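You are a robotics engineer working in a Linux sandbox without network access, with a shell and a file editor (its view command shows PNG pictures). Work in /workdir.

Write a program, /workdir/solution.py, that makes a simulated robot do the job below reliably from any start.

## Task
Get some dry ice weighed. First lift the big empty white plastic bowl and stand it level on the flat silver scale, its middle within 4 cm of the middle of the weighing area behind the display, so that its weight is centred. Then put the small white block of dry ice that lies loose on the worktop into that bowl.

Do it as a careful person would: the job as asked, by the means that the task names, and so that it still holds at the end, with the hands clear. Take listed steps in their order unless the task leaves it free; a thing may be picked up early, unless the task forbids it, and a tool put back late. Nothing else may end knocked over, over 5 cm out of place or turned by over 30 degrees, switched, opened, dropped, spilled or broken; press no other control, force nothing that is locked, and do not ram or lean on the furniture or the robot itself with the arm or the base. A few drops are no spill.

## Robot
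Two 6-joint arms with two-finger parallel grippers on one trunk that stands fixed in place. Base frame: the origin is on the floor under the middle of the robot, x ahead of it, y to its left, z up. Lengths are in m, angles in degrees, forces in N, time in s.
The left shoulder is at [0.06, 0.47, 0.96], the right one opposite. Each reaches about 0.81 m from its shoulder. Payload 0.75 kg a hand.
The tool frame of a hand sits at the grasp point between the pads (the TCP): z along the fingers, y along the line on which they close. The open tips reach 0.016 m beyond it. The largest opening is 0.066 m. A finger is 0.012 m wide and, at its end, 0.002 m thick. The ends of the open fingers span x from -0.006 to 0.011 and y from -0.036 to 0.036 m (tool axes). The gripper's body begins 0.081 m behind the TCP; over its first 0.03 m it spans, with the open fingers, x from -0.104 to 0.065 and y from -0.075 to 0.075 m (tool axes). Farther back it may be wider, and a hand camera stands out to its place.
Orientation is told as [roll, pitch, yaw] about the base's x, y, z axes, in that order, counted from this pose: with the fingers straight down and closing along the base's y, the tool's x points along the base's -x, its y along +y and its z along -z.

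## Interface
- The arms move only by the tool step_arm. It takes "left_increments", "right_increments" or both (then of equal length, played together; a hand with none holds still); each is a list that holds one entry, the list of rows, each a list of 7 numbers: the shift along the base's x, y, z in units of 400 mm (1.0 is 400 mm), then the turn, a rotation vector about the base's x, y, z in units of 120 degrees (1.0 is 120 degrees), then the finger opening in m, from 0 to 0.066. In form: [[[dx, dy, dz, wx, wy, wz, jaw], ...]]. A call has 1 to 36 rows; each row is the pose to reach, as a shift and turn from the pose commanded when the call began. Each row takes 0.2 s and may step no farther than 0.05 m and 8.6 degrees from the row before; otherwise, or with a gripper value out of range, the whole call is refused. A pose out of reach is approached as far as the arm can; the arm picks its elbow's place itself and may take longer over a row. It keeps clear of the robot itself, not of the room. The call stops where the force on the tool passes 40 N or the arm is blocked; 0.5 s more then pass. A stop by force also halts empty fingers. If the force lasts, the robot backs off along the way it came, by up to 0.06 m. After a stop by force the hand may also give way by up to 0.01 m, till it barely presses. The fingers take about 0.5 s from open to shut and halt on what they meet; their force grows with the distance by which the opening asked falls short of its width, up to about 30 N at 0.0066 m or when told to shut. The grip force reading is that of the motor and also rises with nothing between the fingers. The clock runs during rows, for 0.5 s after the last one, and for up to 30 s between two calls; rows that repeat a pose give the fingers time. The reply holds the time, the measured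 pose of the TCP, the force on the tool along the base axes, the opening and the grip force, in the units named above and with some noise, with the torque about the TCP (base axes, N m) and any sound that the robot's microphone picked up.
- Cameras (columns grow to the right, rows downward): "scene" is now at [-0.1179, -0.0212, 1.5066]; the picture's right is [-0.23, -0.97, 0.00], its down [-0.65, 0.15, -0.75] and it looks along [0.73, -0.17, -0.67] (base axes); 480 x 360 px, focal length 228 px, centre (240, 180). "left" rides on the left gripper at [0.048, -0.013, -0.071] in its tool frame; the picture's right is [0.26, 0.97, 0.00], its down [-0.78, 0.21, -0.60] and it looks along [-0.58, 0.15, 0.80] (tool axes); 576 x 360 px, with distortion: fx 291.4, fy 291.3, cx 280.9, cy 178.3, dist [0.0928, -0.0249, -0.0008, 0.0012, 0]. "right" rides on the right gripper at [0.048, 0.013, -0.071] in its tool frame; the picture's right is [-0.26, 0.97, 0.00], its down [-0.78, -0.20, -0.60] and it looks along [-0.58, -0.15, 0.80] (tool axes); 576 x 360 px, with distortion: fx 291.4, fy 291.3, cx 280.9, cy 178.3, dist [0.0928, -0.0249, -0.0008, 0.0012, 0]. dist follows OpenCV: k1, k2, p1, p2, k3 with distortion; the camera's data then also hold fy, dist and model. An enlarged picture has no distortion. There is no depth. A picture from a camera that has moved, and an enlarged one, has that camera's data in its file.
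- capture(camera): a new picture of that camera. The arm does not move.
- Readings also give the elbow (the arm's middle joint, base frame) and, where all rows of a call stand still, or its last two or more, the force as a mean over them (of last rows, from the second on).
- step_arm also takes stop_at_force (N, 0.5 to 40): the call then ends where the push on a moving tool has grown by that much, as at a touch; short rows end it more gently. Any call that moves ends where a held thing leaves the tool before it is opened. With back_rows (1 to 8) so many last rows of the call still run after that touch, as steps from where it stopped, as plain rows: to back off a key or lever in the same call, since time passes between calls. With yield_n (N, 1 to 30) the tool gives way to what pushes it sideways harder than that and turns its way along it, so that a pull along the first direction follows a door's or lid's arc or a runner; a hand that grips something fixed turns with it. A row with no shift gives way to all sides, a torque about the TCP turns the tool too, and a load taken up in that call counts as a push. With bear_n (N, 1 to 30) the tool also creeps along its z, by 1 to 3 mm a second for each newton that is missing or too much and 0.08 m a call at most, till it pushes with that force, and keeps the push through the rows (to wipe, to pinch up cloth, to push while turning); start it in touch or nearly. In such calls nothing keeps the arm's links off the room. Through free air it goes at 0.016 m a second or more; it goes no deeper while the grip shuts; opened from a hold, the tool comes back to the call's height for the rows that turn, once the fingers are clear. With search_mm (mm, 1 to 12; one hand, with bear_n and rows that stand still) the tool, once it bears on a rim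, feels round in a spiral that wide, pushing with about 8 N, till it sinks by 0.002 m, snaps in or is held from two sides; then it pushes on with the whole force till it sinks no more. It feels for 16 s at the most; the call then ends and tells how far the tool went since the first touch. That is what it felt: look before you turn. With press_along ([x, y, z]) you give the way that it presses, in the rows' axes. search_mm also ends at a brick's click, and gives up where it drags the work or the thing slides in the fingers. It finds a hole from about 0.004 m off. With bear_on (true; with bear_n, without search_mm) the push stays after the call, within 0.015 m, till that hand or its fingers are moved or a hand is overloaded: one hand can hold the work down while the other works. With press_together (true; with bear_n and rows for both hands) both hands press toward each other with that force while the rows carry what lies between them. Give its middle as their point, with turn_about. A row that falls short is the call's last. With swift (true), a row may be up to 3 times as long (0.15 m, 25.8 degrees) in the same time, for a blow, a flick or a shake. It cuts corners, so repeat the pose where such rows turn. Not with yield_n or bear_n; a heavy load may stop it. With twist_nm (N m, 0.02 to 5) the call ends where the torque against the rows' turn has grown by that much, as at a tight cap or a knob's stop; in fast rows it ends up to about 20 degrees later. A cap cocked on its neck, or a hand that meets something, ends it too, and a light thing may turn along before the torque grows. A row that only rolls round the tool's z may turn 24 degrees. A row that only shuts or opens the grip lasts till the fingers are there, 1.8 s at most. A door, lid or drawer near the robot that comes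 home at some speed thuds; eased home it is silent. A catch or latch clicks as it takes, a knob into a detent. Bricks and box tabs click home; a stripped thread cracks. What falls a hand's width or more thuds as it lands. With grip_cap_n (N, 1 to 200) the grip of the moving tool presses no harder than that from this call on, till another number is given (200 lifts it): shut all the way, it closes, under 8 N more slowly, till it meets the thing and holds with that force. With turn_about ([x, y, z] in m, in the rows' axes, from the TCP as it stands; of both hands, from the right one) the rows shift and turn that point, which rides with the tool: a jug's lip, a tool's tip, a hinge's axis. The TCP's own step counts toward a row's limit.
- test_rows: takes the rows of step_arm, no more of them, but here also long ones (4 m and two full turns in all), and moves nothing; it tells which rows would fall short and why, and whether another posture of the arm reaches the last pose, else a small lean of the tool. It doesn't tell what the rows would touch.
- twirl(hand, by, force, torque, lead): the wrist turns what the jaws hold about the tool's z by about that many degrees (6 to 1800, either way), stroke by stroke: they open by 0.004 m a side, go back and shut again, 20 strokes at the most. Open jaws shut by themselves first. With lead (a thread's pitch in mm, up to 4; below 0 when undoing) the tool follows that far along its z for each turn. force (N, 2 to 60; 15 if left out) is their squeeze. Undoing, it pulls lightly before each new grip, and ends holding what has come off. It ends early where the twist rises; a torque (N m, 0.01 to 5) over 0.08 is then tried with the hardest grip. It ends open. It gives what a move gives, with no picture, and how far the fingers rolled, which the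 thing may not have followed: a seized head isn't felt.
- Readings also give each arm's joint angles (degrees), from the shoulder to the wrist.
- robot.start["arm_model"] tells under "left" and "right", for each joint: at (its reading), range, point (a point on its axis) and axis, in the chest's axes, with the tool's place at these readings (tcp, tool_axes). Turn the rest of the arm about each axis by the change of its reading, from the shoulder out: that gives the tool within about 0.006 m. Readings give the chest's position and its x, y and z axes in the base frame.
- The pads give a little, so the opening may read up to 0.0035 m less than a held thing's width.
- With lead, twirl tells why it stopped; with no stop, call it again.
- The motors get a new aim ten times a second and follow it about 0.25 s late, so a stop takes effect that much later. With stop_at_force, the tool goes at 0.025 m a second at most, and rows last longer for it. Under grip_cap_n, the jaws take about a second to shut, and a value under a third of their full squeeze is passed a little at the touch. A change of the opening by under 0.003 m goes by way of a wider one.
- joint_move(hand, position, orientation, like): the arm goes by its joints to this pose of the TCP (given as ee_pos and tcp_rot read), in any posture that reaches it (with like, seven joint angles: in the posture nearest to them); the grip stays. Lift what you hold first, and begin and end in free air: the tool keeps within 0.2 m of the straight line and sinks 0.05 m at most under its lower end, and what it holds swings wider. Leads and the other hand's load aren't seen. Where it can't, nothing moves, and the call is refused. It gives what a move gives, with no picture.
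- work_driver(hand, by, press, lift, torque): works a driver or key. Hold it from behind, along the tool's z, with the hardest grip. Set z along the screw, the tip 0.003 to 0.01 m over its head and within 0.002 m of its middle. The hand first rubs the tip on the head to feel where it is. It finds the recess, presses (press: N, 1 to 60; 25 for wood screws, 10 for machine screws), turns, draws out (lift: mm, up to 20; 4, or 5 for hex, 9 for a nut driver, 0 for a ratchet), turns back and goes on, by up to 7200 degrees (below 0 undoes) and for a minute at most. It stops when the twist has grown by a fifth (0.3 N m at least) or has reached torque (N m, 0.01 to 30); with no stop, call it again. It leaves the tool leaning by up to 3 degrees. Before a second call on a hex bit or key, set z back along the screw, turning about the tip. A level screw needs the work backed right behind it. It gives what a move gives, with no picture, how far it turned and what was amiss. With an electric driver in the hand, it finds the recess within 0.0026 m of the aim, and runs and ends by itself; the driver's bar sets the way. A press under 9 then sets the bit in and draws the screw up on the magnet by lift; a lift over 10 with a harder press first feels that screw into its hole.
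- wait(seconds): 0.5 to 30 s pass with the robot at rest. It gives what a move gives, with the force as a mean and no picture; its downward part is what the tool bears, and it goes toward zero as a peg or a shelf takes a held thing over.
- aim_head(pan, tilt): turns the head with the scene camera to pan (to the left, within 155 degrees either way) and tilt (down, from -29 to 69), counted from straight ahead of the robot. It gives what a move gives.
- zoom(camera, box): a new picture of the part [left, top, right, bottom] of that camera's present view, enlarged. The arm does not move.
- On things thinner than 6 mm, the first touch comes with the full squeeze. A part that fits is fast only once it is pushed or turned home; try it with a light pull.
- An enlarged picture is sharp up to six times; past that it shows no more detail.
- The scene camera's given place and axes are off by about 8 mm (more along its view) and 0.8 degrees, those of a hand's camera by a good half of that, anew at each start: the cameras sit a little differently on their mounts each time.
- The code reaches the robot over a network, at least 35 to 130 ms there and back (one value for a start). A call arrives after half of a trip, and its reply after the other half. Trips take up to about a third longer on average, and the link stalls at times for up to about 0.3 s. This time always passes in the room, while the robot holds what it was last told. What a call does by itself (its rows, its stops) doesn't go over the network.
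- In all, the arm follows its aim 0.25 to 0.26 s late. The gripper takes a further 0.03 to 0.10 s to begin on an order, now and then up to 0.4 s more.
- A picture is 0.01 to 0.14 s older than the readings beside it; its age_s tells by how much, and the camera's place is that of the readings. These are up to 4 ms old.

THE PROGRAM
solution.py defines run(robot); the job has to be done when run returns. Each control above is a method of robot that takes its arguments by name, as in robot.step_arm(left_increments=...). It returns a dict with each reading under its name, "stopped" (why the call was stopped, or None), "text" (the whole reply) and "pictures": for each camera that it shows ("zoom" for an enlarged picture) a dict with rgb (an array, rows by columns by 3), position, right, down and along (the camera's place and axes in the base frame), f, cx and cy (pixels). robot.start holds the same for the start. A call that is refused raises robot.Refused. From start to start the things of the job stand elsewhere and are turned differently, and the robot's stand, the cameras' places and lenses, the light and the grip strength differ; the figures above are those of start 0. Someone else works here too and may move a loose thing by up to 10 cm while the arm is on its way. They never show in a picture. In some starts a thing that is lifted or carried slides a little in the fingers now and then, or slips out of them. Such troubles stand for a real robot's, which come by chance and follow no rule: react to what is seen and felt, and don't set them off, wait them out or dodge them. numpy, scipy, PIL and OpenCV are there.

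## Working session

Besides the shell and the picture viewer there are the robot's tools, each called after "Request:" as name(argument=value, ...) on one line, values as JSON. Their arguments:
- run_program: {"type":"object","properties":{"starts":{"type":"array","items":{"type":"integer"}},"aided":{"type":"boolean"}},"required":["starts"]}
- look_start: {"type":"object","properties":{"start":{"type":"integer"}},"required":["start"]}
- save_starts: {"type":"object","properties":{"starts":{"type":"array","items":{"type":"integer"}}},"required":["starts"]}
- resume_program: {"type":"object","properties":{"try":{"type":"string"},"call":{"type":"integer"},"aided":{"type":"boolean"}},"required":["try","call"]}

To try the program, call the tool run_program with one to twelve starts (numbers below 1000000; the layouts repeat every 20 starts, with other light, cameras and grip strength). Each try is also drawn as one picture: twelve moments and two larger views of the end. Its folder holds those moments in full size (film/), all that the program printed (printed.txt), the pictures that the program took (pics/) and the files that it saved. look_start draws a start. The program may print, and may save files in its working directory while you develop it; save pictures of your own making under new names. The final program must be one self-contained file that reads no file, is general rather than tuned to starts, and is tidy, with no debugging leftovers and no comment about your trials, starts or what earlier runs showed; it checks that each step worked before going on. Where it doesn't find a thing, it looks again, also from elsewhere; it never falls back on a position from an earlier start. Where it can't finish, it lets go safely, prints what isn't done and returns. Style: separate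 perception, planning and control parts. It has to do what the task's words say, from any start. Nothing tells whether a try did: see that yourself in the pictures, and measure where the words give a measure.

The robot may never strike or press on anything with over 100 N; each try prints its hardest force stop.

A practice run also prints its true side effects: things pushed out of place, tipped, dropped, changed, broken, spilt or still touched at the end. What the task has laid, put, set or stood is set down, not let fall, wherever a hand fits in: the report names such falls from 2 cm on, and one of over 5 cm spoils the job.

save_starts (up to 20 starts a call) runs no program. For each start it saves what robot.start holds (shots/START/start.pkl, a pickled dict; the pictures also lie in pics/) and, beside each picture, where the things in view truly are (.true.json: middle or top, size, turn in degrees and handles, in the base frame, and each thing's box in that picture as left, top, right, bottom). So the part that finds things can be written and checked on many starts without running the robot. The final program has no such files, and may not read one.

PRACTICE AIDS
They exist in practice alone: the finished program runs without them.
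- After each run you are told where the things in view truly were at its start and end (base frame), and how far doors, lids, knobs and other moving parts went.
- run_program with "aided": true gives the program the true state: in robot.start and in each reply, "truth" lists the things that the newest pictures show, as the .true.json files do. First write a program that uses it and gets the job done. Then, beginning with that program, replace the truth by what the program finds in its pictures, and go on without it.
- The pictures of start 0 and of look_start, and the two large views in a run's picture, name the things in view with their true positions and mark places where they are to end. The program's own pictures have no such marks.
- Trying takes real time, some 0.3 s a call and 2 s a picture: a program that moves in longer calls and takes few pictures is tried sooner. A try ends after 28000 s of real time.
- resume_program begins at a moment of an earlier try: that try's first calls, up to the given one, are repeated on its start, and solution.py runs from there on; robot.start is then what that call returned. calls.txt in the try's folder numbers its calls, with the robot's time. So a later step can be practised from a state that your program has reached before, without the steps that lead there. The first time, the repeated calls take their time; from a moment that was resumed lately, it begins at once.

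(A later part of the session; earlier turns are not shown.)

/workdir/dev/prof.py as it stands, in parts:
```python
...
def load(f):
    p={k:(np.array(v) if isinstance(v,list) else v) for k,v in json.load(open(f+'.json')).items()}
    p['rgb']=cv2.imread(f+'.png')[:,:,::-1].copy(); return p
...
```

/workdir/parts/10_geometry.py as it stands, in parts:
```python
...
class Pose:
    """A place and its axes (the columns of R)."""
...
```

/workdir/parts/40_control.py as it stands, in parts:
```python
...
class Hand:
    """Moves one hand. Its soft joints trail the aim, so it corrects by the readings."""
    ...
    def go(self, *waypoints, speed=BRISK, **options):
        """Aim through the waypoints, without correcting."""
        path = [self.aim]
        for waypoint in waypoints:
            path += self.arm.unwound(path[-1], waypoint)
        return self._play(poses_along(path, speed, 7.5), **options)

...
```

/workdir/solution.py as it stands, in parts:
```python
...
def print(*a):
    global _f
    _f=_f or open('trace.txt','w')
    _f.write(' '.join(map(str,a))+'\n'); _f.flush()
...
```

Request:
run_program(starts=[1,2,3,5,8,10,12,16], aided=true)

```text
start 1: the program ran to its end; ended at 68 s after 58 calls; force stops 0; side effects: none; picture: runs/006_start1/film.png
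truly, at the start (base frame, m): cooling bowl middle [0.458, -0.231, 0.935], turned -90.0 degrees; digital scale pan top [0.401, 0.028, 0.919], turned 0.0 degrees; dry ice lump middle [0.544, 0.219, 0.911], turned -113.0 degrees; heat dial middle [0.508, -0.234, 1.134], turned to 0.0 degrees (shut 0.0, open 270.0); hotplate power switch middle [0.578, -0.155, 1.101], turned to -11.0 degrees (shut -11.0, open 11.0); glass stopper middle [0.451, -0.383, 1.042], turned -102.0 degrees; joint clip middle [0.447, -0.383, 1.039], turned -102.0 degrees; digital scale middle [0.401, 0.01, 0.91], turned 0.0 degrees; glass stopper middle [0.554, -0.048, 1.075], turned 110.0 degrees; joint clip middle [0.558, -0.046, 1.071], turned 110.0 degrees; left hotplate cord middle [0.469, -0.133, 0.891]; round flask middle [0.553, -0.042, 0.994], turned 110.0 degrees; left hotplate stirrer middle [0.63, -0.236, 1.124], turned -83.0 degrees; side-arm flask middle [0.472, -0.407, 0.978], turned -102.0 degrees; pink jack knob middle [0.606, -0.238, 0.991], turned to -0.9 degrees (shut 0.0, open 360.0); jack crossbar middle [0.617, -0.236, 0.991], slid to -0.0 (shut -0.2, open 0.2)
truly, at the end (base frame, m): cooling bowl middle [0.394, 0.037, 0.955], turned -87.0 degrees; digital scale pan top [0.401, 0.028, 0.919], turned 0.0 degrees; dry ice lump middle [0.397, 0.04, 0.934], turned -132.0 degrees; glass stopper middle [0.451, -0.383, 1.042], turned -102.0 degrees; joint clip middle [0.447, -0.383, 1.039], turned -102.0 degrees; glass stopper middle [0.437, -0.507, 1.004], turned -156.0 degrees; side-arm flask middle [0.472, -0.407, 0.978], turned -102.0 degrees; side-arm flask middle [0.448, -0.523, 0.947], turned -156.0 degrees; stir dial middle [0.516, -0.301, 1.134], turned to 0.0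 degrees (shut 0.0, open 270.0); cork ring middle [0.443, -0.411, 0.915], turned -90.0 degrees; cork ring middle [0.419, -0.544, 0.915], turned -90.0 degrees; flask stopcock middle [0.466, -0.501, 0.937], turned to 0.0 degrees (shut 0.0, open 90.0); heat dial middle [0.52, -0.595, 1.08], turned to 0.0 degrees (shut 0.0, open 270.0); heat dial middle [0.508, -0.234, 1.134], turned to 0.0 degrees (shut 0.0, open 270.0); flask stopcock middle [0.509, -0.425, 0.948], turned to 0.0 degrees (shut 0.0, open 90.0); stir dial middle [0.518, -0.663, 1.08], turned to 0.0 degrees (shut 0.0, open 270.0)
truly, parts that move: heat dial turns from 0 (shut) to 270 (open) degrees: 0 at the start, 0 to 0 on the way, 0 at the end; hotplate power switch turns from -11 (shut) to 11 (open) degrees: -11 at the start, -11 to -11 on the way, -11 at the end; pink jack knob turns from 0 (shut) to 360 (open) degrees: -0.9 at the start, -0.9 to -0.9 on the way, -0.9 at the end; jack crossbar slides from -200 (shut) to 200 (open) mm: -0 at the start, -0 to -0 on the way, -0 at the end; flask stopcock turns from 0 (shut) to 90 (open) degrees: 0 at the start, 0 to 0 on the way, 0 at the end; heat dial turns from 0 (shut) to 270 (open) degrees: 0 at the start, 0 to 0 on the way, 0 at the end; heat dial turns from 0 (shut) to 270 (open) degrees: 0 at the start, 0 to 0 on the way, 0 at the end; stir dial turns from 0 (shut) to 270 (open) degrees: 0 at the start, 0 to 0 on the way, 0 at the end

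start 2: the program ran to its end; ended at 61 s after 57 calls; force stops 0; side effects: none; picture: runs/006_start2/film.png
truly, at the start (base frame, m): cooling bowl middle [0.408, -0.181, 0.935], turned -90.0 degrees; digital scale pan top [0.351, 0.078, 0.919], turned 0.0 degrees; dry ice lump middle [0.389, 0.285, 0.911], turned -111.0 degrees; heat dial middle [0.458, -0.184, 1.134], turned to 0.0 degrees (shut 0.0, open 270.0); hotplate power switch middle [0.528, -0.104, 1.101], turned to -11.0 degrees (shut -11.0, open 11.0); glass stopper middle [0.504, 0.003, 1.075], turned 110.0 degrees; digital scale middle [0.351, 0.06, 0.91], turned 0.0 degrees; joint clip middle [0.508, 0.004, 1.071], turned 110.0 degrees; digital scale tare button middle [0.406, -0.026, 0.919], slid to -0.0 (shut 0.0, open 0.002); glass stopper middle [0.401, -0.333, 1.042], turned -102.0 degrees; joint clip middle [0.397, -0.333, 1.039], turned -102.0 degrees; left hotplate cord middle [0.419, -0.083, 0.891]; round flask middle [0.503, 0.008, 0.994], turned 110.0 degrees; left hotplate stirrer middle [0.58, -0.186, 1.124], turned -83.0 degrees; pink jack knob middle [0.556, -0.187, 0.991], turned to -0.9 degrees (shut 0.0, open 360.0); jack crossbar middle [0.567, -0.186, 0.991], slid to -0.0 (shut -0.2, open 0.2)
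truly, at the end (base frame, m): cooling bowl middle [0.353, 0.078, 0.955], turned -95.0 degrees; digital scale pan top [0.351, 0.078, 0.919], turned 0.0 degrees; dry ice lump middle [0.356, 0.077, 0.934], turned -134.0 degrees; glass stopper middle [0.387, -0.457, 1.004], turned -156.0 degrees; glass stopper middle [0.401, -0.333, 1.042], turned -102.0 degrees; joint clip middle [0.397, -0.333, 1.039], turned -102.0 degrees; side-arm flask middle [0.398, -0.473, 0.947], turned -156.0 degrees; heat dial middle [0.47, -0.545, 1.08], turned to 0.0 degrees (shut 0.0, open 270.0); side-arm flask middle [0.422, -0.357, 0.978], turned -102.0 degrees; cork ring middle [0.369, -0.494, 0.915], turned -90.0 degrees; flask stopcock middle [0.416, -0.451, 0.937], turned to 0.0 degrees (shut 0.0, open 90.0); stir dial middle [0.466, -0.251, 1.134], turned to 0.0 degrees (shut 0.0, open 270.0); stir dial middle [0.468, -0.613, 1.08], turned to 0.0 degrees (shut 0.0, open 270.0); cork ring middle [0.393, -0.36, 0.915], turned -90.0 degrees; flask stopcock middle [0.46, -0.375, 0.948], turned to 0.0 degrees (shut 0.0, open 90.0); heat dial middle [0.458, -0.184, 1.134], turned to 0.0 degrees (shut 0.0, open 270.0)
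truly, parts that move: heat dial turns from 0 (shut) to 270 (open) degrees: 0 at the start, 0 to 0 on the way, 0 at the end; hotplate power switch turns from -11 (shut) to 11 (open) degrees: -11 at the start, -11 to -11 on the way, -11 at the end; digital scale tare button slides from 0 (shut) to 2 (open) mm: -0 at the start, -0 to -0 on the way, -0 at the end; pink jack knob turns from 0 (shut) to 360 (open) degrees: -0.9 at the start, -0.9 to -0.9 on the way, -0.9 at the end; jack crossbar slides from -200 (shut) to 200 (open) mm: -0 at the start, -0 to -0 on the way, -0 at the end; heat dial turns from 0 (shut) to 270 (open) degrees: 0 at the start, 0 to 0 on the way, 0 at the end; flask stopcock turns from 0 (shut) to 90 (open) degrees: 0 at the start, 0 to 0 on the way, 0 at the end; stir dial turns from 0 (shut) to 270 (open) degrees: 0 at the start, 0 to 0 on the way, 0 at the end

start 3: the program ran to its end; ended at 62 s after 58 calls; force stops 0; side effects: none; picture: runs/006_start3/film.png
truly, at the start (base frame, m): cooling bowl middle [0.408, -0.181, 0.935], turned -90.0 degrees; digital scale pan top [0.351, 0.078, 0.919], turned 0.0 degrees; dry ice lump middle [0.503, 0.296, 0.911], turned -29.0 degrees; digital scale middle [0.351, 0.06, 0.91], turned 0.0 degrees; glass stopper middle [0.504, 0.002, 1.075], turned 110.0 degrees; joint clip middle [0.508, 0.004, 1.071], turned 110.0 degrees; glass stopper middle [0.401, -0.333, 1.042], turned -102.0 degrees; digital scale tare button middle [0.406, -0.026, 0.919], slid to -0.0 (shut 0.0, open 0.002); round flask middle [0.503, 0.008, 0.994], turned 110.0 degrees; left hotplate cord middle [0.419, -0.083, 0.891]; left hotplate stirrer middle [0.58, -0.186, 1.124], turned -83.0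 degrees; side-arm flask middle [0.422, -0.357, 0.978], turned -102.0 degrees; pink jack knob middle [0.556, -0.188, 0.991], turned to -0.9 degrees (shut 0.0, open 360.0); cork ring middle [0.503, 0.01, 0.915], turned -90.0 degrees; jack crossbar middle [0.567, -0.186, 0.991], slid to -0.0 (shut -0.2, open 0.2); cork ring middle [0.393, -0.361, 0.915], turned -90.0 degrees
truly, at the end (base frame, m): cooling bowl middle [0.342, 0.095, 0.955], turned -82.0 degrees; digital scale pan top [0.351, 0.078, 0.919], turned 0.0 degrees; dry ice lump middle [0.344, 0.091, 0.934], turned -73.0 degrees; digital scale middle [0.351, 0.06, 0.91], turned 0.0 degrees; glass stopper middle [0.504, 0.002, 1.075], turned 110.0 degrees; left hotplate plug middle [0.218, 0.005, 0.786], turned -90.0 degrees; round flask middle [0.503, 0.008, 0.994], turned 110.0 degrees; left hotplate cord middle [0.419, -0.083, 0.891]; heat dial middle [0.458, -0.184, 1.134], turned to 0.0 degrees (shut 0.0, open 270.0); cork ring middle [0.503, 0.01, 0.915], turned -90.0 degrees; stir dial middle [0.466, -0.251, 1.134], turned to 0.0 degrees (shut 0.0, open 270.0); glass stopper middle [0.401, -0.333, 1.042], turned -102.0 degrees; nitrogen valve middle [0.207, 0.51, 0.752], turned to 0.0 degrees (shut 0.0, open 180.0); pink jack knob middle [0.556, -0.188, 0.991], turned to -0.9 degrees (shut 0.0, open 360.0); left hotplate stirrer middle [0.58, -0.186, 1.124], turned -83.0 degrees
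truly, parts that move: digital scale tare button slides from 0 (shut) to 2 (open) mm: -0 at the start, -0 to -0 on the way, -0 at the end; pink jack knob turns from 0 (shut) to 360 (open) degrees: -0.9 at the start, -0.9 to -0.9 on the way, -0.9 at the end; jack crossbar slides from -200 (shut) to 200 (open) mm: -0 at the start, -0 to -0 on the way, -0 at the end; flask stopcock turns from 0 (shut) to 90 (open) degrees: 0 at the start, 0 to 0 on the way, 0 at the end; stir dial turns from 0 (shut) to 270 (open) degrees: 0 at the start, 0 to 0 on the way, 0 at the end; hotplate power switch turns from -11 (shut) to 11 (open) degrees: -11 at the start, -11 to -11 on the way, -11 at the end; gold jack knob turns from 0 (shut) to 360 (open) degrees: -0.9 at the start, -0.9 to -0.9 on the way, -0.9 at the end; gold jack platform slides from -52 (shut) to 108 (open) mm: -0 at the start, -0 to -0 on the way, -0 at the end

start 5: the program ran to its end; ended at 66 s after 59 calls; force stops 0; side effects: none; picture: runs/006_start5/film.png
truly, at the start (base frame, m): cooling bowl middle [0.508, -0.231, 0.935], turned -90.0 degrees; digital scale pan top [0.451, 0.028, 0.919], turned 0.0 degrees; dry ice lump middle [0.585, 0.273, 0.911], turned 76.0 degrees; digital scale middle [0.451, 0.01, 0.91], turned 0.0 degrees; digital scale tare button middle [0.506, -0.076, 0.919], slid to -0.0 (shut 0.0, open 0.002); glass stopper middle [0.604, -0.047, 1.075], turned 110.0 degrees; joint clip middle [0.608, -0.046, 1.071], turned 110.0 degrees; left hotplate cord middle [0.519, -0.133, 0.891]; left hotplate plug middle [0.318, -0.045, 0.786], turned -90.0 degrees; glass stopper middle [0.501, -0.383, 1.042], turned -102.0 degrees; round flask middle [0.603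, -0.042, 0.994], turned 110.0 degrees; nitrogen valve middle [0.307, 0.46, 0.752], turned to 0.0 degrees (shut 0.0, open 180.0); cork ring middle [0.603, -0.04, 0.915], turned -90.0 degrees; side-arm flask middle [0.522, -0.407, 0.978], turned -102.0 degrees; water valve middle [0.307, 0.62, 0.752], turned to 0.0 degrees (shut 0.0, open 180.0); left hotplate stirrer middle [0.68, -0.236, 1.124], turned -83.0 degrees
truly, at the end (base frame, m): cooling bowl middle [0.442, 0.031, 0.955], turned -91.0 degrees; digital scale pan top [0.451, 0.028, 0.919], turned 0.0 degrees; dry ice lump middle [0.424, 0.048, 0.935], turned 39.0 degrees; glass stopper middle [0.501, -0.383, 1.042], turned -102.0 degrees; joint clip middle [0.497, -0.383, 1.039], turned -102.0 degrees; glass stopper middle [0.487, -0.507, 1.004], turned -156.0 degrees; side-arm flask middle [0.522, -0.407, 0.978], turned -102.0 degrees; side-arm flask middle [0.498, -0.523, 0.947], turned -156.0 degrees; stir dial middle [0.566, -0.301, 1.134], turned to 0.0 degrees (shut 0.0, open 270.0); cork ring middle [0.469, -0.544, 0.915], turned -90.0 degrees; cork ring middle [0.493, -0.41, 0.915], turned -90.0 degrees; flask stopcock middle [0.516, -0.501, 0.937], turned to 0.0 degrees (shut 0.0, open 90.0); heat dial middle [0.558, -0.234, 1.134], turned to 0.0 degrees (shut 0.0, open 270.0); heat dial middle [0.57, -0.595, 1.08], turned to 0.0 degrees (shut 0.0, open 270.0); flask stopcock middle [0.56, -0.425, 0.948], turned to 0.0 degrees (shut 0.0, open 90.0); stir dial middle [0.568, -0.663, 1.08], turned to 0.0 degrees (shut 0.0, open 270.0)
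truly, parts that move: digital scale tare button slides from 0 (shut) to 2 (open) mm: -0 at the start, -0 to -0 on the way, -0 at the end; nitrogen valve turns from 0 (shut) to 180 (open) degrees: 0 at the start, 0 to 0 on the way, 0 at the end; water valve turns from 0 (shut) to 180 (open) degrees: 0 at the start, 0 to 0 on the way, 0 at the end; pink jack knob turns from 0 (shut) to 360 (open) degrees: -0.9 at the start, -0.9 to -0.9 on the way, -0.9 at the end; flask stopcock turns from 0 (shut) to 90 (open) degrees: 0 at the start, 0 to 0 on the way, 0 at the end; heat dial turns from 0 (shut) to 270 (open) degrees: 0 at the start, 0 to 0 on the way, 0 at the end; stir dial turns from 0 (shut) to 270 (open) degrees: 0 at the start, 0 to 0 on the way, 0 at the end; stir dial turns from 0 (shut) to 270 (open) degrees: 0 at the start, 0 to 0 on the way, 0 at the end

start 8: the program ran to its end; ended at 63 s after 57 calls; force stops 0; side effects: none; picture: runs/006_start8/film.png
truly, at the start (base frame, m): cooling bowl middle [0.408, -0.281, 0.935], turned -90.0 degrees; digital scale pan top [0.351, -0.022, 0.919], turned 0.0 degrees; dry ice lump middle [0.474, 0.05, 0.911], turned -103.0 degrees; heat dial middle [0.458, -0.284, 1.134], turned to 0.0 degrees (shut 0.0, open 270.0); stir dial middle [0.466, -0.351, 1.134], turned to 0.0 degrees (shut 0.0, open 270.0); glass stopper middle [0.401, -0.433, 1.042], turned -102.0 degrees; hotplate power switch middle [0.528, -0.204, 1.101], turned to -11.0 degrees (shut -11.0, open 11.0); glass stopper middle [0.504, -0.097, 1.075], turned 110.0 degrees; joint clip middle [0.508, -0.096, 1.071], turned 110.0 degrees; left hotplate stirrer middle [0.58, -0.286, 1.124], turned -83.0 degrees;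 left hotplate cord middle [0.419, -0.183, 0.891]; side-arm flask middle [0.422, -0.457, 0.978], turned -102.0 degrees; round flask middle [0.503, -0.092, 0.994], turned 110.0 degrees; digital scale middle [0.351, -0.04, 0.91], turned 0.0 degrees; pink jack knob middle [0.556, -0.287, 0.991], turned to -0.9 degrees (shut 0.0, open 360.0); jack crossbar middle [0.567, -0.286, 0.991], slid to -0.0 (shut -0.2, open 0.2)
truly, at the end (base frame, m): cooling bowl middle [0.349, -0.021, 0.955], turned -91.0 degrees; digital scale pan top [0.351, -0.022, 0.919], turned 0.0 degrees; dry ice lump middle [0.352, -0.02, 0.934], turned -80.0 degrees; glass stopper middle [0.401, -0.433, 1.042], turned -102.0 degrees; joint clip middle [0.397, -0.433, 1.039], turned -102.0 degrees; glass stopper middle [0.387, -0.557, 1.004], turned -156.0 degrees; stir dial middle [0.466, -0.351, 1.134], turned to 0.0 degrees (shut 0.0, open 270.0); side-arm flask middle [0.422, -0.457, 0.978], turned -102.0 degrees; heat dial middle [0.458, -0.284, 1.134], turned to 0.0 degrees (shut 0.0, open 270.0); side-arm flask middle [0.398, -0.573, 0.947], turned -156.0 degrees; cork ring middle [0.393, -0.46, 0.915], turned -90.0 degrees; flask stopcock middle [0.416, -0.551, 0.937], turned to 0.0 degrees (shut 0.0, open 90.0); flask stopcock middle [0.46, -0.475, 0.948], turned to 0.0 degrees (shut 0.0, open 90.0); cork ring middle [0.369, -0.594, 0.915], turned -90.0 degrees; heat dial middle [0.47, -0.645, 1.08], turned to 0.0 degrees (shut 0.0, open 270.0); hotplate power switch middle [0.551, -0.577, 1.047], turned to -11.0 degrees (shut -11.0, open 11.0)
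truly, parts that move: heat dial turns from 0 (shut) to 270 (open) degrees: 0 at the start, 0 to 0 on the way, 0 at the end; stir dial turns from 0 (shut) to 270 (open) degrees: 0 at the start, 0 to 0 on the way, 0 at the end; hotplate power switch turns from -11 (shut) to 11 (open) degrees: -11 at the start, -11 to -11 on the way, -11 at the end; pink jack knob turns from 0 (shut) to 360 (open) degrees: -0.9 at the start, -0.9 to -0.9 on the way, -0.9 at the end; jack crossbar slides from -200 (shut) to 200 (open) mm: -0 at the start, -0 to -0 on the way, -0 at the end; heat dial turns from 0 (shut) to 270 (open) degrees: 0 at the start, 0 to 0 on the way, 0 at the end; flask stopcock turns from 0 (shut) to 90 (open) degrees: 0 at the start, 0 to 0 on the way, 0 at the end; heat dial turns from 0 (shut) to 270 (open) degrees: 0 at the start, 0 to 0 on the way, 0 at the end

start 10: the program ran to its end; ended at 64 s after 61 calls; force stops 0; side effects: none; picture: runs/006_start10/film.png
truly, at the start (base frame, m): cooling bowl middle [0.508, -0.231, 0.935], turned -90.0 degrees; digital scale pan top [0.451, 0.028, 0.919], turned 0.0 degrees; dry ice lump middle [0.587, 0.101, 0.911], turned 99.0 degrees; heat dial middle [0.558, -0.234, 1.134], turned to 0.0 degrees (shut 0.0, open 270.0); glass stopper middle [0.501, -0.383, 1.042], turned -102.0 degrees; joint clip middle [0.497, -0.383, 1.039], turned -102.0 degrees; digital scale tare button middle [0.506, -0.076, 0.919], slid to -0.0 (shut 0.0, open 0.002); glass stopper middle [0.604, -0.048, 1.075], turned 110.0 degrees; left hotplate cord middle [0.519, -0.133, 0.891]; digital scale middle [0.451, 0.01, 0.91], turned 0.0 degrees; side-arm flask middle [0.522, -0.407, 0.978], turned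 -102.0 degrees; joint clip middle [0.608, -0.046, 1.071], turned 110.0 degrees; cork ring middle [0.493, -0.411, 0.915], turned -90.0 degrees; round flask middle [0.603, -0.042, 0.994], turned 110.0 degrees; left hotplate stirrer middle [0.68, -0.236, 1.124], turned -83.0 degrees; left hotplate plug middle [0.318, -0.045, 0.786], turned -90.0 degrees
truly, at the end (base frame, m): cooling bowl middle [0.438, 0.026, 0.955], turned -89.0 degrees; digital scale pan top [0.451, 0.028, 0.919], turned 0.0 degrees; dry ice lump middle [0.453, 0.041, 0.934], turned 109.0 degrees; glass stopper middle [0.501, -0.383, 1.042], turned -102.0 degrees; joint clip middle [0.497, -0.383, 1.039], turned -102.0 degrees; glass stopper middle [0.487, -0.507, 1.004], turned -156.0 degrees; side-arm flask middle [0.522, -0.407, 0.978], turned -102.0 degrees; side-arm flask middle [0.498, -0.523, 0.947], turned -156.0 degrees; stir dial middle [0.566, -0.301, 1.134], turned to 0.0 degrees (shut 0.0, open 270.0); cork ring middle [0.469, -0.544, 0.915], turned -90.0 degrees; cork ring middle [0.493, -0.411, 0.915], turned -90.0 degrees; flask stopcock middle [0.516, -0.501, 0.937], turned to 0.0 degrees (shut 0.0, open 90.0); heat dial middle [0.57, -0.595, 1.08], turned to 0.0 degrees (shut 0.0, open 270.0); heat dial middle [0.558, -0.234, 1.134], turned to 0.0 degrees (shut 0.0, open 270.0); flask stopcock middle [0.559, -0.425, 0.948], turned to 0.0 degrees (shut 0.0, open 90.0); stir dial middle [0.568, -0.663, 1.08], turned to 0.0 degrees (shut 0.0, open 270.0)
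truly, parts that move: heat dial turns from 0 (shut) to 270 (open) degrees: 0 at the start, 0 to 0 on the way, 0 at the end; digital scale tare button slides from 0 (shut) to 2 (open) mm: -0 at the start, -0 to -0 on the way, -0 at the end; flask stopcock turns from 0 (shut) to 90 (open) degrees: 0 at the start, 0 to 0 on the way, 0 at the end; nitrogen valve turns from 0 (shut) to 180 (open) degrees: 0 at the start, 0 to 0 on the way, 0 at the end; stir dial turns from 0 (shut) to 270 (open) degrees: 0 at the start, 0 to 0 on the way, 0 at the end; heat dial turns from 0 (shut) to 270 (open) degrees: 0 at the start, 0 to 0 on the way, 0 at the end; heat dial turns from 0 (shut) to 270 (open) degrees: 0 at the start, 0 to 0 on the way, 0 at the end; stir dial turns from 0 (shut) to 270 (open) degrees: 0 at the start, 0 to 0 on the way, 0 at the end

start 12: the program ran to its end; ended at 62 s after 57 calls; force stops 0; side effects: none; picture: runs/006_start12/film.png
truly, at the start (base frame, m): cooling bowl middle [0.408, -0.281, 0.935], turned -90.0 degrees; digital scale pan top [0.351, -0.022, 0.919], turned 0.0 degrees; dry ice lump middle [0.383, 0.112, 0.911], turned 84.0 degrees; heat dial middle [0.458, -0.284, 1.134], turned to 0.0 degrees (shut 0.0, open 270.0); stir dial middle [0.466, -0.351, 1.134], turned to 0.0 degrees (shut 0.0, open 270.0); glass stopper middle [0.401, -0.433, 1.042], turned -102.0 degrees; joint clip middle [0.397, -0.433, 1.039], turned -102.0 degrees; side-arm flask middle [0.422, -0.457, 0.978], turned -102.0 degrees; left hotplate stirrer middle [0.58, -0.286, 1.124], turned -83.0 degrees; glass stopper middle [0.504, -0.098, 1.075], turned 110.0 degrees; pink jack knob middle [0.556, -0.288, 0.991], turned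 to -0.9 degrees (shut 0.0, open 360.0); digital scale tare button middle [0.406, -0.126, 0.919], slid to -0.0 (shut 0.0, open 0.002); cork ring middle [0.393, -0.461, 0.915], turned -90.0 degrees; left hotplate cord middle [0.419, -0.183, 0.891]; glass stopper middle [0.387, -0.557, 1.004], turned -156.0 degrees; jack crossbar middle [0.567, -0.286, 0.991], slid to -0.0 (shut -0.2, open 0.2)
truly, at the end (base frame, m): cooling bowl middle [0.34, -0.014, 0.955], turned -86.0 degrees; digital scale pan top [0.351, -0.022, 0.919], turned 0.0 degrees; dry ice lump middle [0.34, -0.011, 0.934], turned 100.0 degrees; glass stopper middle [0.401, -0.433, 1.042], turned -102.0 degrees; joint clip middle [0.397, -0.433, 1.039], turned -102.0 degrees; stir dial middle [0.466, -0.351, 1.134], turned to 0.0 degrees (shut 0.0, open 270.0); glass stopper middle [0.387, -0.557, 1.004], turned -156.0 degrees; side-arm flask middle [0.422, -0.457, 0.978], turned -102.0 degrees; heat dial middle [0.458, -0.284, 1.134], turned to 0.0 degrees (shut 0.0, open 270.0); side-arm flask middle [0.398, -0.573, 0.947], turned -156.0 degrees; cork ring middle [0.393, -0.461, 0.915], turned -90.0 degrees; flask stopcock middle [0.416, -0.551, 0.937], turned to 0.0 degrees (shut 0.0, open 90.0); flask stopcock middle [0.459, -0.475, 0.948], turned to 0.0 degrees (shut 0.0, open 90.0); cork ring middle [0.369, -0.594, 0.915], turned -90.0 degrees; hotplate power switch middle [0.551, -0.577, 1.047], turned to -11.0 degrees (shut -11.0, open 11.0); stir dial middle [0.468, -0.713, 1.08], turned to 0.0 degrees (shut 0.0, open 270.0)
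truly, parts that move: heat dial turns from 0 (shut) to 270 (open) degrees: 0 at the start, 0 to 0 on the way, 0 at the end; stir dial turns from 0 (shut) to 270 (open) degrees: 0 at the start, 0 to 0 on the way, 0 at the end; pink jack knob turns from 0 (shut) to 360 (open) degrees: -0.9 at the start, -0.9 to -0.9 on the way, -0.9 at the end; digital scale tare button slides from 0 (shut) to 2 (open) mm: -0 at the start, -0 to -0 on the way, -0 at the end; jack crossbar slides from -200 (shut) to 200 (open) mm: -0 at the start, -0 to -0 on the way, -0 at the end; stir dial turns from 0 (shut) to 270 (open) degrees: 0 at the start, 0 to 0 on the way, 0 at the end; heat dial turns from 0 (shut) to 270 (open) degrees: 0 at the start, 0 to 0 on the way, 0 at the end; flask stopcock turns from 0 (shut) to 90 (open) degrees: 0 at the start, 0 to 0 on the way, 0 at the end

start 16: the program ran to its end; ended at 61 s after 57 calls; force stops 0; side effects: none; picture: runs/006_start16/film.png
truly, at the start (base frame, m): cooling bowl middle [0.408, -0.281, 0.935], turned -90.0 degrees; digital scale pan top [0.351, -0.022, 0.919], turned 0.0 degrees; dry ice lump middle [0.332, 0.112, 0.911], turned -108.0 degrees; heat dial middle [0.458, -0.284, 1.134], turned to 0.0 degrees (shut 0.0, open 270.0); stir dial middle [0.466, -0.351, 1.134], turned to 0.0 degrees (shut 0.0, open 270.0); hotplate power switch middle [0.528, -0.204, 1.101], turned to -11.0 degrees (shut -11.0, open 11.0); glass stopper middle [0.504, -0.097, 1.075], turned 110.0 degrees; joint clip middle [0.508, -0.096, 1.071], turned 110.0 degrees; glass stopper middle [0.401, -0.433, 1.042], turned -102.0 degrees; joint clip middle [0.397, -0.433, 1.039], turned -102.0 degrees; digital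 scale tare button middle [0.406, -0.126, 0.919], slid to -0.0 (shut 0.0, open 0.002); left hotplate stirrer middle [0.58, -0.286, 1.124], turned -83.0 degrees; left hotplate cord middle [0.419, -0.183, 0.891]; digital scale middle [0.351, -0.04, 0.91], turned 0.0 degrees; round flask middle [0.503, -0.092, 0.994], turned 110.0 degrees; pink jack knob middle [0.556, -0.287, 0.991], turned to -0.9 degrees (shut 0.0, open 360.0)
truly, at the end (base frame, m): cooling bowl middle [0.34, -0.012, 0.955], turned -84.0 degrees; digital scale pan top [0.351, -0.022, 0.919], turned 0.0 degrees; dry ice lump middle [0.342, -0.001, 0.934], turned -111.0 degrees; glass stopper middle [0.401, -0.433, 1.042], turned -102.0 degrees; joint clip middle [0.397, -0.433, 1.039], turned -102.0 degrees; stir dial middle [0.466, -0.351, 1.134], turned to 0.0 degrees (shut 0.0, open 270.0); glass stopper middle [0.387, -0.557, 1.004], turned -156.0 degrees; side-arm flask middle [0.422, -0.457, 0.978], turned -102.0 degrees; heat dial middle [0.458, -0.284, 1.134], turned to 0.0 degrees (shut 0.0, open 270.0); side-arm flask middle [0.398, -0.573, 0.947], turned -156.0 degrees; cork ring middle [0.393, -0.46, 0.915], turned -90.0 degrees; flask stopcock middle [0.416, -0.551, 0.937], turned to 0.0 degrees (shut 0.0, open 90.0); flask stopcock middle [0.46, -0.475, 0.948], turned to 0.0 degrees (shut 0.0, open 90.0); cork ring middle [0.369, -0.594, 0.915], turned -90.0 degrees; heat dial middle [0.47, -0.645, 1.08], turned to 0.0 degrees (shut 0.0, open 270.0); hotplate power switch middle [0.551, -0.577, 1.047], turned to -11.0 degrees (shut -11.0, open 11.0)
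truly, parts that move: heat dial turns from 0 (shut) to 270 (open) degrees: 0 at the start, 0 to 0 on the way, 0 at the end; stir dial turns from 0 (shut) to 270 (open) degrees: 0 at the start, 0 to 0 on the way, 0 at the end; hotplate power switch turns from -11 (shut) to 11 (open) degrees: -11 at the start, -11 to -11 on the way, -11 at the end; digital scale tare button slides from 0 (shut) to 2 (open) mm: -0 at the start, -0 to -0 on the way, -0 at the end; pink jack knob turns from 0 (shut) to 360 (open) degrees: -0.9 at the start, -0.9 to -0.9 on the way, -0.9 at the end; heat dial turns from 0 (shut) to 270 (open) degrees: 0 at the start, 0 to 0 on the way, 0 at the end; flask stopcock turns from 0 (shut) to 90 (open) degrees: 0 at the start, 0 to 0 on the way, 0 at the end; heat dial turns from 0 (shut) to 270 (open) degrees: 0 at the start, 0 to 0 on the way, 0 at the end
```

```bash
cd /workdir; for s in 1 2 3 5 8 10 12 16; do echo "start $s: $(grep '^bowl_shut\|^carry\|^lower' runs/006_start$s/trace.txt | sed -E 's/.* w ([0-9.]+) ([0-9.]+) B \(\[[0-9.-]+, [0-9.-]+, ([0-9.]+)\], ([0-9]+)\).*/\1,\3,\4°/' | tr '\n' ' ')"; echo "      $(grep '^ice_\(shut\|lift\|over\|down\)\|^ice moved' runs/006_start$s/trace.txt | sed -E 's/.*, ([0-9.]+)\] \[.* w ([0-9.]+) ([0-9.]+) B.* I \(\[[0-9.-]+, [0-9.-]+, ([0-9.]+)\], ([0-9]+)\).*/\1,\2,\4,\5°/' | tr '\n' ' ')"; done
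cat > dev/data.py <<'E'
import pickle, glob, cv2, numpy as np, os
def logs(pattern='runs/00[56]_start*'):
    for d in sorted(glob.glob(pattern)):
        if not os.path.exists(d+'/log.pkl'): continue
        L=pickle.load(open(d+'/log.pkl','rb'))
        if not L: continue
        for e in L:
            e['pic']['rgb']=cv2.imdecode(e['pic']['rgb'],1); e['run']=d.split('/')[-1]
            e['T']={t['name']:t for t in e['truth'] or []}
        yield d.split('/')[-1],L
def montage(ims,cols,out,labels=None,sc=1):
    ims=[cv2.resize(i,None,fx=sc,fy=sc,interpolation=cv2.INTER_AREA) if sc!=1 else i for i in ims]
    ims=[np.dstack([i]*3) if i.ndim==2 else i for i in ims]
    H=max(i.shape[0] for i in ims);W=max(i.shape[1] for i in ims); rows=(len(ims)+cols-1)//cols
    M=np.zeros((rows*H,cols*W,3),np.uint8)
    for k,i in enumerate(ims):
        r,c=divmod(k,cols); M[r*H:r*H+i.shape[0],c*W:c*W+i.shape[1]]=i[:,:,::-1]
        if labels: cv2.putText(M,str(labels[k]),(c*W+3,r*H+13),0,0.45,(0,0,255),1)
    cv2.imwrite(out,M,[1,88])
E
cat > dev/t.py <<'E'
import sys; sys.path.insert(0,'dev')
from data import *
ims=[];lab=[]
for n,L in logs():
    if n[-2:] in('t3','t8','11'):
        for tag in ['bowl_pre','bowl_mid','carry3','carry6','ice_pre','ice_mid','ice_open','end']:
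            es=[e for e in L if e['tag']==tag]; e=es[-1] if tag!='carry3' else es[0]
            ims.append(e['pic']['rgb']); lab.append(n+' '+tag)
montage(ims,4,'view/a.jpg',lab,0.7)
E
python3 dev/t.py
```

```text
start 1: 0.01,0.949,11° 0.01,0.988,8° 0.01,0.988,8° 0.01,0.988,8° 0.01,0.99,8° 0.01,0.99,9° 0.01,0.987,9° 0.01,0.987,9° 0.01,0.975,9° 0.0094,0.971,14° 
      0.9201,0.0343,0.911,0° 1.0321,0.0343,1.02,3° 1.0499,0.0343,1.039,17° 0.9635,0.0343,0.95,20° 0.9505,0.0343,0.937,20° 
start 2: 0.012,0.942,6° 0.0119,0.981,2° 0.0119,0.984,3° 0.0119,0.99,4° 0.0119,0.991,4° 0.0119,0.991,4° 0.0119,0.989,4° 0.0187,0.974,5° 0.012,0.979,7° 0.0119,0.966,8° 
      0.919,0.0199,0.911,1° 1.0367,0.0199,1.028,2° 1.0478,0.0199,1.038,2° 0.9541,0.0199,0.944,1° 0.9437,0.0199,0.934,1° 
start 3: 0.0106,0.957,14° 0.0106,0.995,11° 0.0106,1.001,12° 0.0106,1.004,12° 0.0106,1.002,12° 0.0106,1.002,12° 0.0106,0.999,12° 0.0106,0.999,12° 0.0106,0.987,12° 0.0106,0.97,13° 
      0.9197,0.0199,0.912,6° 1.0373,0.0199,1.029,6° 1.0523,0.0199,1.042,22° 0.968,0.0199,0.958,21° 0.949,0.0199,0.939,15° 
start 5: 0.0111,0.949,9° 0.0111,0.98,5° 0.0111,0.981,6° 0.0111,0.98,5° 0.0111,0.986,6° 0.0111,0.986,6° 0.0111,0.983,5° 0.0111,0.983,6° 0.0111,0.972,6° 0.011,0.963,6° 
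      0.9187,0.0345,0.911,0° 1.0216,0.0345,1.013,3° 1.0457,0.0345,1.036,9° 0.957,0.0345,0.947,15° 0.9554,0.0345,0.946,15° 
start 8: 0.0121,0.945,8° 0.012,0.984,5° 0.012,0.988,6° 0.012,0.991,7° 0.012,0.989,7° 0.012,0.989,7° 0.012,0.989,7° 0.012,0.988,7° 0.012,0.975,7° 0.012,0.965,8° 
      0.9232,0.0202,0.912,8° 1.0287,0.0202,1.017,5° 1.0515,0.0202,1.039,16° 0.964,0.0202,0.952,23° 0.9528,0.02,0.942,10° 
start 10: 0.0111,0.948,9° 0.0111,0.978,5° 0.011,0.983,6° 0.011,0.983,6° 0.0111,0.987,6° 0.0111,0.986,6° 0.0111,0.985,7° 0.0111,0.985,7° 0.011,0.973,7° 0.0109,0.966,9° 
      0.9305,0.0201,0.911,3° 1.0214,0.0201,1.0,7° 1.0455,0.0201,1.03,24° 0.9598,0.0201,0.947,31° 0.9601,0.0201,0.947,31° 
start 12: 0.0129,0.944,8° 0.0128,0.986,7° 0.0128,0.988,7° 0.0128,0.986,7° 0.0128,0.985,7° 0.0128,0.986,7° 0.0128,0.985,7° 0.0128,0.985,7° 0.0128,0.971,7° 0.0125,0.965,8° 
      0.9222,0.0196,0.911,0° 1.0338,0.0196,1.023,2° 1.0474,0.0196,1.034,15° 0.9626,0.0196,0.949,21° 0.9532,0.0196,0.94,15° 
start 16: 0.0126,0.944,8° 0.0132,0.98,6° 0.0132,0.981,5° 0.0132,0.98,5° 0.0132,0.979,5° 0.0132,0.979,5° 0.0132,0.977,5° 0.0132,0.978,6° 0.0132,0.964,5° 0.0131,0.963,6° 
      0.9211,0.0198,0.911,2° 1.0379,0.0198,1.027,4° 1.0482,0.0198,1.031,29° 0.9643,0.0198,0.948,33° 0.9583,0.0198,0.943,27° 
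```

View /workdir/view/a.jpg

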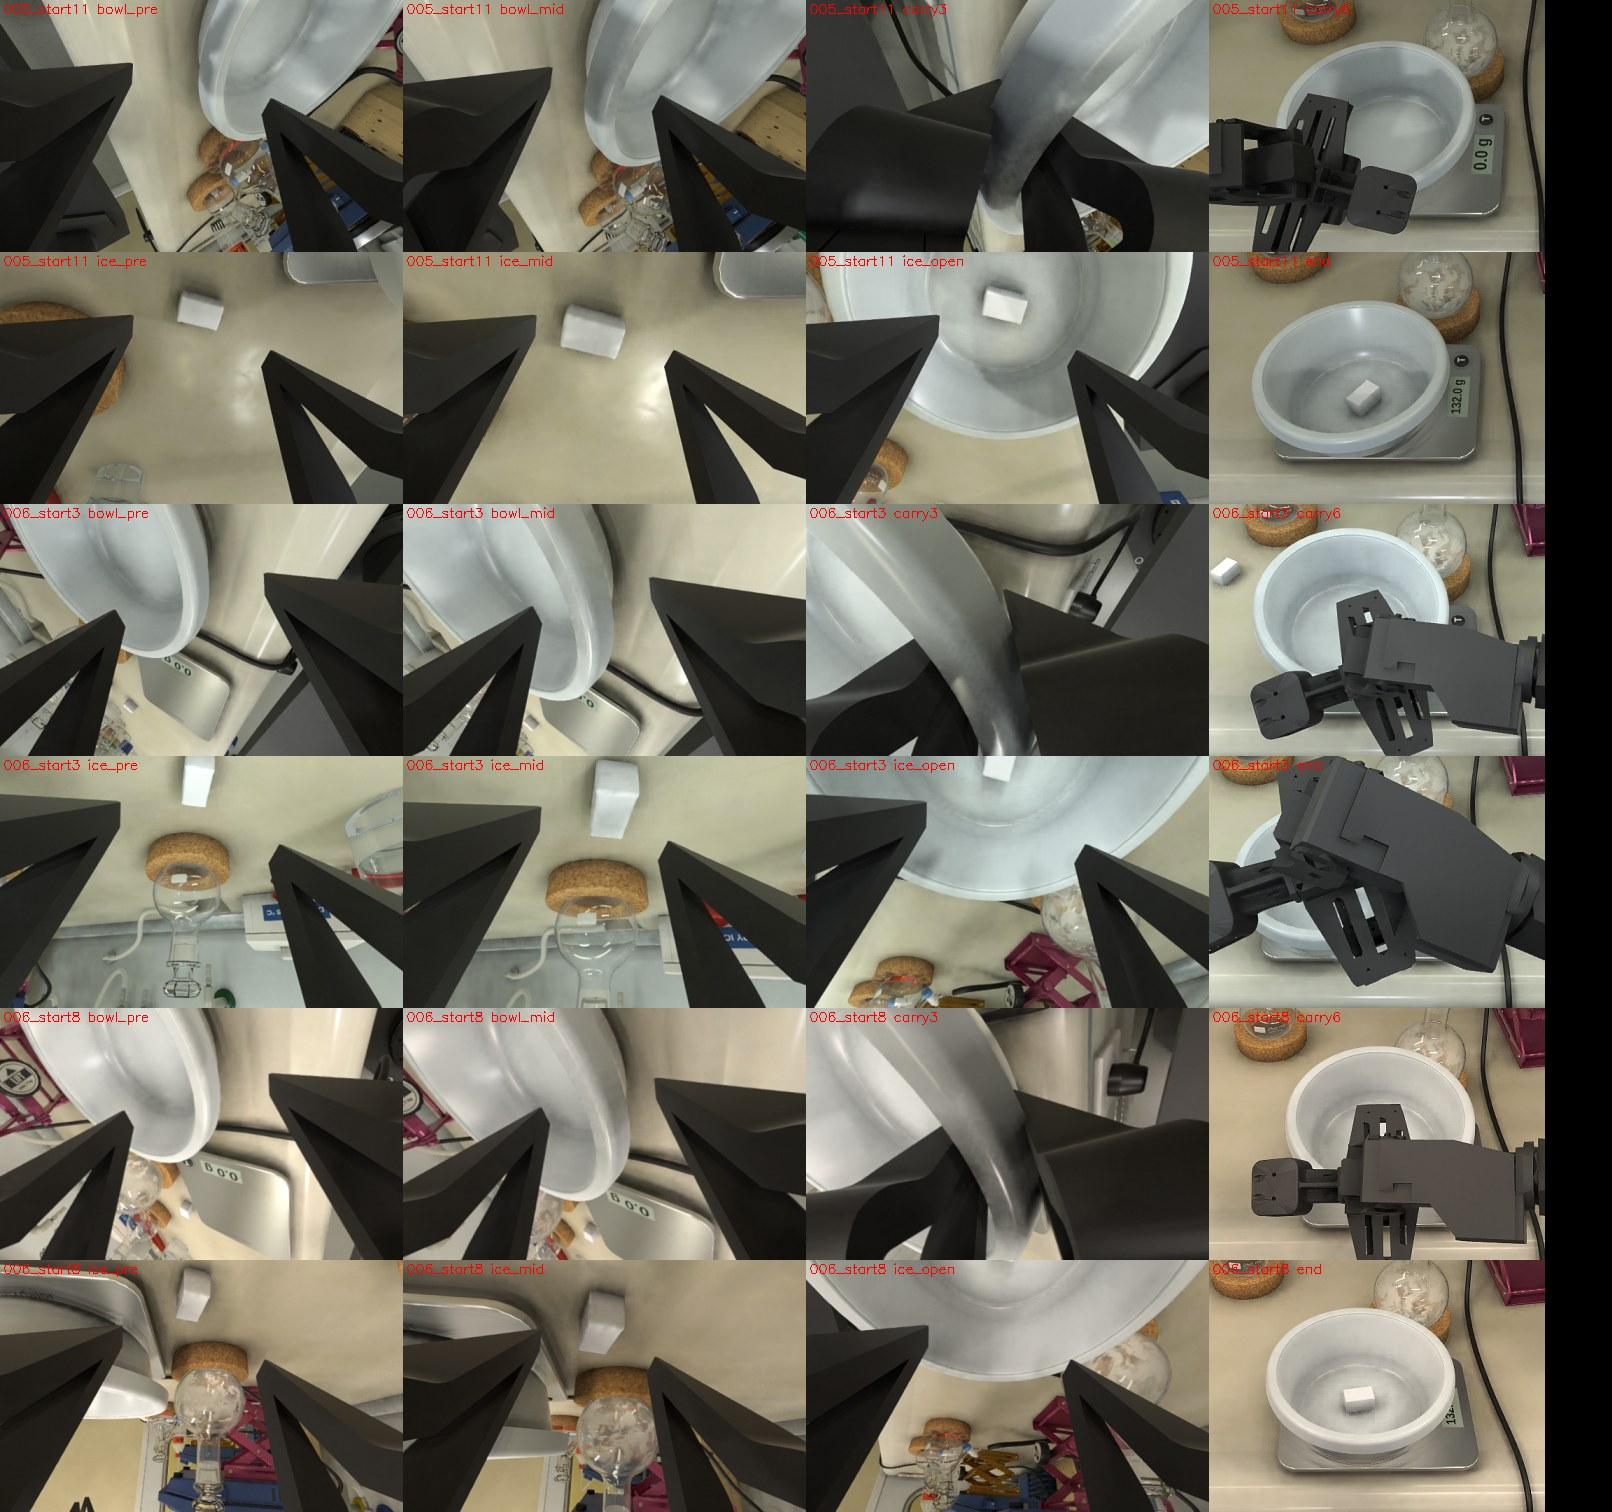

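```bash
cd /workdir; grep "^lower\|^open\|^park" runs/006_start3/trace.txt | cut -c1-330; grep -h "stopped" runs/006_start*/trace.txt | grep -v "changed by as much" | cut -c1-60,130-400; grep -h "^bowl_pre" runs/006_start*/trace.txt | cut -c1-90
```

```text
lower r 28.7 [0.2605, 0.059, 0.9717] [-31.3, 0.0, 105.5] Fz 5.3 w 0.0106 30.9 B ([0.338, 0.093, 0.987], 12) I ([0.503, 0.296, 0.911], 0)   []
lower r 30.6 [0.2619, 0.0591, 0.9533] [-31.9, 0.2, 105.7] Fz -2.7 w 0.0106 30.8 B ([0.339, 0.093, 0.97], 13) I ([0.503, 0.296, 0.911], 0) stopped in row 6 (right hand): the force on the tool changed by as much as was asked; the commanded pose now lies on the row's line, as far along as the tool got  []
open r 32.0 [0.2604, 0.057, 0.9548] [-31.2, 0.6, 105.2] Fz -3.8 w 0.0527 0.0 B ([0.342, 0.095, 0.955], 1) I ([0.503, 0.296, 0.911], 0)   []
open r 34.0 [0.2198, 0.0477, 1.023] [-30.1, 3.0, 104.9] Fz -8.5 w 0.0527 0.0 B ([0.342, 0.095, 0.955], 1) I ([0.503, 0.296, 0.911], 0)   []
park r 35.4 [0.2017, 0.0479, 1.1221] [-29.9, 2.8, 104.5] Fz -6.6 w 0.0527 0.1 B ([0.342, 0.095, 0.955], 1) I ([0.503, 0.296, 0.911], 0)   []
park l 61.9 [0.2143, 0.4352, 1.1801] [0.4, -0.8, -0.6] Fz 9.7 w 0.066 0.0 B ([0.342, 0.095, 0.955], 1) I ([0.344, 0.091, 0.934], 1)   []
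bowl_pre r 11.9 [0.3303, -0.2644, 1.0225] [-31.9, -0.7, 105.7] Fz 6.4 w 0.066 0.1 B ([0.45
bowl_pre r 9.7 [0.3815, -0.266, 1.022] [-32.0, -0.5, 105.5] Fz 6.4 w 0.0659 0.0 B ([0.508,
bowl_pre r 9.2 [0.2766, -0.2811, 1.0182] [-32.1, -0.5, 90.3] Fz 5.1 w 0.0662 0.0 B ([0.408
bowl_pre r 9.2 [0.2776, -0.2827, 1.0194] [-31.9, -0.6, 90.5] Fz 6.0 w 0.0659 0.1 B ([0.408
bowl_pre r 11.4 [0.2805, -0.2154, 1.0232] [-31.8, -0.4, 105.1] Fz 5.3 w 0.0661 0.0 B ([0.4
bowl_pre r 11.7 [0.2826, -0.2174, 1.0235] [-31.8, -0.3, 105.4] Fz 6.4 w 0.0659 0.1 B ([0.4
bowl_pre r 10.6 [0.3811, -0.2662, 1.0211] [-31.6, -0.5, 105.7] Fz 7.4 w 0.0658 0.0 B ([0.5
bowl_pre r 9.3 [0.2781, -0.2818, 1.0194] [-31.8, -0.6, 90.5] Fz 6.0 w 0.0659 0.0 B ([0.408
```

```bash
cd /workdir; sed -n 33,40p runs/006_start3/calls.txt; cat > dev/e4.py <<'E'

def run(robot):
    h=Hand(robot,'right'); print(h.pose.p)
    class W:
        start=robot.start
        def step_arm(s,**kw):
            o=robot.step_arm(**kw); print(len(kw['right_increments'][0]),'rows', o['stopped'], [l for l in o['text'].split('\n') if not l.startswith(('left_','chest','right_wr','right_con'))]); return o
    h.robot=W()
    h.go(Pose(h.pose.p*[1,1,0]+[-0.02,0,1.12],h.pose.R),h.arm.rest)
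E
cat parts/10_geometry.py parts/30_planning.py parts/40_control.py dev/e4.py > solution.py
```

```text
33 34.0 s step_arm
34 34.1 s capture
35 35.4 s step_arm
36 35.5 s capture
37 35.6 s zoom
38 38.8 s step_arm
39 38.9 s capture
40 40.3 s step_arm
```

Request:
resume_program(try="runs/006_start3", call=34, aided=true)

```text
start 3: the program ran to its end; ended at 36 s after 1 calls; force stops 0; side effects: none; picture: runs/007_start3/film.png
truly, at the start (base frame, m): cooling bowl middle [0.408, -0.181, 0.935], turned -90.0 degrees; digital scale pan top [0.351, 0.078, 0.919], turned 0.0 degrees; dry ice lump middle [0.503, 0.296, 0.911], turned -29.0 degrees; digital scale middle [0.351, 0.06, 0.91], turned 0.0 degrees; glass stopper middle [0.504, 0.002, 1.075], turned 110.0 degrees; joint clip middle [0.508, 0.004, 1.071], turned 110.0 degrees; glass stopper middle [0.401, -0.333, 1.042], turned -102.0 degrees; digital scale tare button middle [0.406, -0.026, 0.919], slid to -0.0 (shut 0.0, open 0.002); round flask middle [0.503, 0.008, 0.994], turned 110.0 degrees; left hotplate cord middle [0.419, -0.083, 0.891]; left hotplate stirrer middle [0.58, -0.186, 1.124], turned -83.0 degrees; side-arm flask middle [0.422, -0.357, 0.978], turned -102.0 degrees; pink jack knob middle [0.556, -0.188, 0.991], turned to -0.9 degrees (shut 0.0, open 360.0); cork ring middle [0.503, 0.01, 0.915], turned -90.0 degrees; jack crossbar middle [0.567, -0.186, 0.991], slid to -0.0 (shut -0.2, open 0.2); cork ring middle [0.393, -0.361, 0.915], turned -90.0 degrees
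truly, at the end (base frame, m): cooling bowl middle [0.342, 0.095, 0.955], turned -82.0 degrees; digital scale pan top [0.351, 0.078, 0.919], turned 0.0 degrees; dry ice lump middle [0.503, 0.296, 0.911], turned -29.0 degrees; digital scale middle [0.351, 0.06, 0.91], turned 0.0 degrees; glass stopper middle [0.504, 0.002, 1.075], turned 110.0 degrees; joint clip middle [0.508, 0.004, 1.071], turned 110.0 degrees; round flask middle [0.503, 0.008, 0.994], turned 110.0 degrees; heat dial middle [0.458, -0.184, 1.134], turned to 0.0 degrees (shut 0.0, open 270.0); left hotplate plug middle [0.218, 0.005, 0.786], turned -90.0 degrees; left hotplate cord middle [0.419, -0.083, 0.891]; cork ring middle [0.503, 0.01, 0.915], turned -90.0 degrees; stir dial middle [0.466, -0.251, 1.134], turned to 0.0 degrees (shut 0.0, open 270.0); nitrogen valve middle [0.207, 0.51, 0.752], turned to 0.0 degrees (shut 0.0, open 180.0); glass stopper middle [0.401, -0.333, 1.042], turned -102.0 degrees; left hotplate stirrer middle [0.58, -0.186, 1.124], turned -83.0 degrees; pink jack knob middle [0.556, -0.188, 0.991], turned to -0.9 degrees (shut 0.0, open 360.0)
truly, parts that move: digital scale tare button slides from 0 (shut) to 2 (open) mm: -0 at the start, -0 to -0 on the way, -0 at the end; pink jack knob turns from 0 (shut) to 360 (open) degrees: -0.9 at the start, -0.9 to -0.9 on the way, -0.9 at the end; jack crossbar slides from -200 (shut) to 200 (open) mm: -0 at the start, -0 to -0 on the way, -0 at the end; flask stopcock turns from 0 (shut) to 90 (open) degrees: 0 at the start, 0 to 0 on the way, 0 at the end; stir dial turns from 0 (shut) to 270 (open) degrees: 0 at the start, 0 to 0 on the way, 0 at the end; hotplate power switch turns from -11 (shut) to 11 (open) degrees: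 -11 at the start, -11 to -11 on the way, -11 at the end; gold jack knob turns from 0 (shut) to 360 (open) degrees: -0.9 at the start, -0.9 to -0.9 on the way, -0.9 at the end; gold jack platform slides from -52 (shut) to 108 (open) mm: -0 at the start, -0 to -0 on the way, -0 at the end
[0.2197 0.0477 1.0235]
18 rows None ['clock: 35.5', 'right_ee_pos: [0.1993, 0.0467, 1.1386]', 'right_tcp_rot: [-30.8, 0.7, 104.8]', 'right_width: 0.0659', 'right_grasp_force: 0.1', 'right_joint angles: [85.4, 42.0, 0.0, 14.2, -31.3, 110.2, -34.2]', 'right_elbow: [0.08, -0.2243, 1.1434]', 'right hand out of reach, approached as far as the arm can: row 3 (row 3: the arm is stretched; short by 0.005 m and 0.0 degrees)', "right joints allow a turn about the tool's z of: [210.0, -140.0]", 'head pan, tilt: [0.1, 45.1]']
```

```bash
cd /workdir; cat > dev/t.py <<'E'
import sys; sys.path.insert(0,'dev')
from data import *
ims=[];lab=[]
def feats(rgb):
    f=np.log(cv2.GaussianBlur(rgb.astype(np.float32),(0,0),1)+8)
    return f.mean(2), f[...,0]*0.6+f[...,1]*0.4-f[...,2], f[...,1]-f[...,0]
for n,L in logs():
    if n[-2:] in('t3','11'):
        for tag,k in [('tile',0),('tile',1),('placed',1),('bowl_pre',0),('ice_pre',0)]:
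            e=[e for e in L if e['tag']==tag][k]; rgb=e['pic']['rgb']
            l,w,g=feats(rgb)
            if n[-2:]=='t3' : ims.append(rgb); lab.append(n+' '+tag)
    if n[-2:] in('t3','11','t8'):
        for tag,k in [('tile',0),('tile',1),('placed',1),('bowl_pre',0),('ice_pre',0)]:
            e=[e for e in L if e['tag']==tag][k]; rgb=e['pic']['rgb']
            l,w,g=feats(rgb)
            ims.append(cv2.applyColorMap(np.clip((w+0.15)/0.6*255,0,255).astype(np.uint8),cv2.COLORMAP_TURBO)[:,:,::-1]); lab.append(n+' '+tag)
montage(ims,5,'view/a.jpg',lab,0.66)
E
python3 dev/t.py
```

```text
(no output)
```

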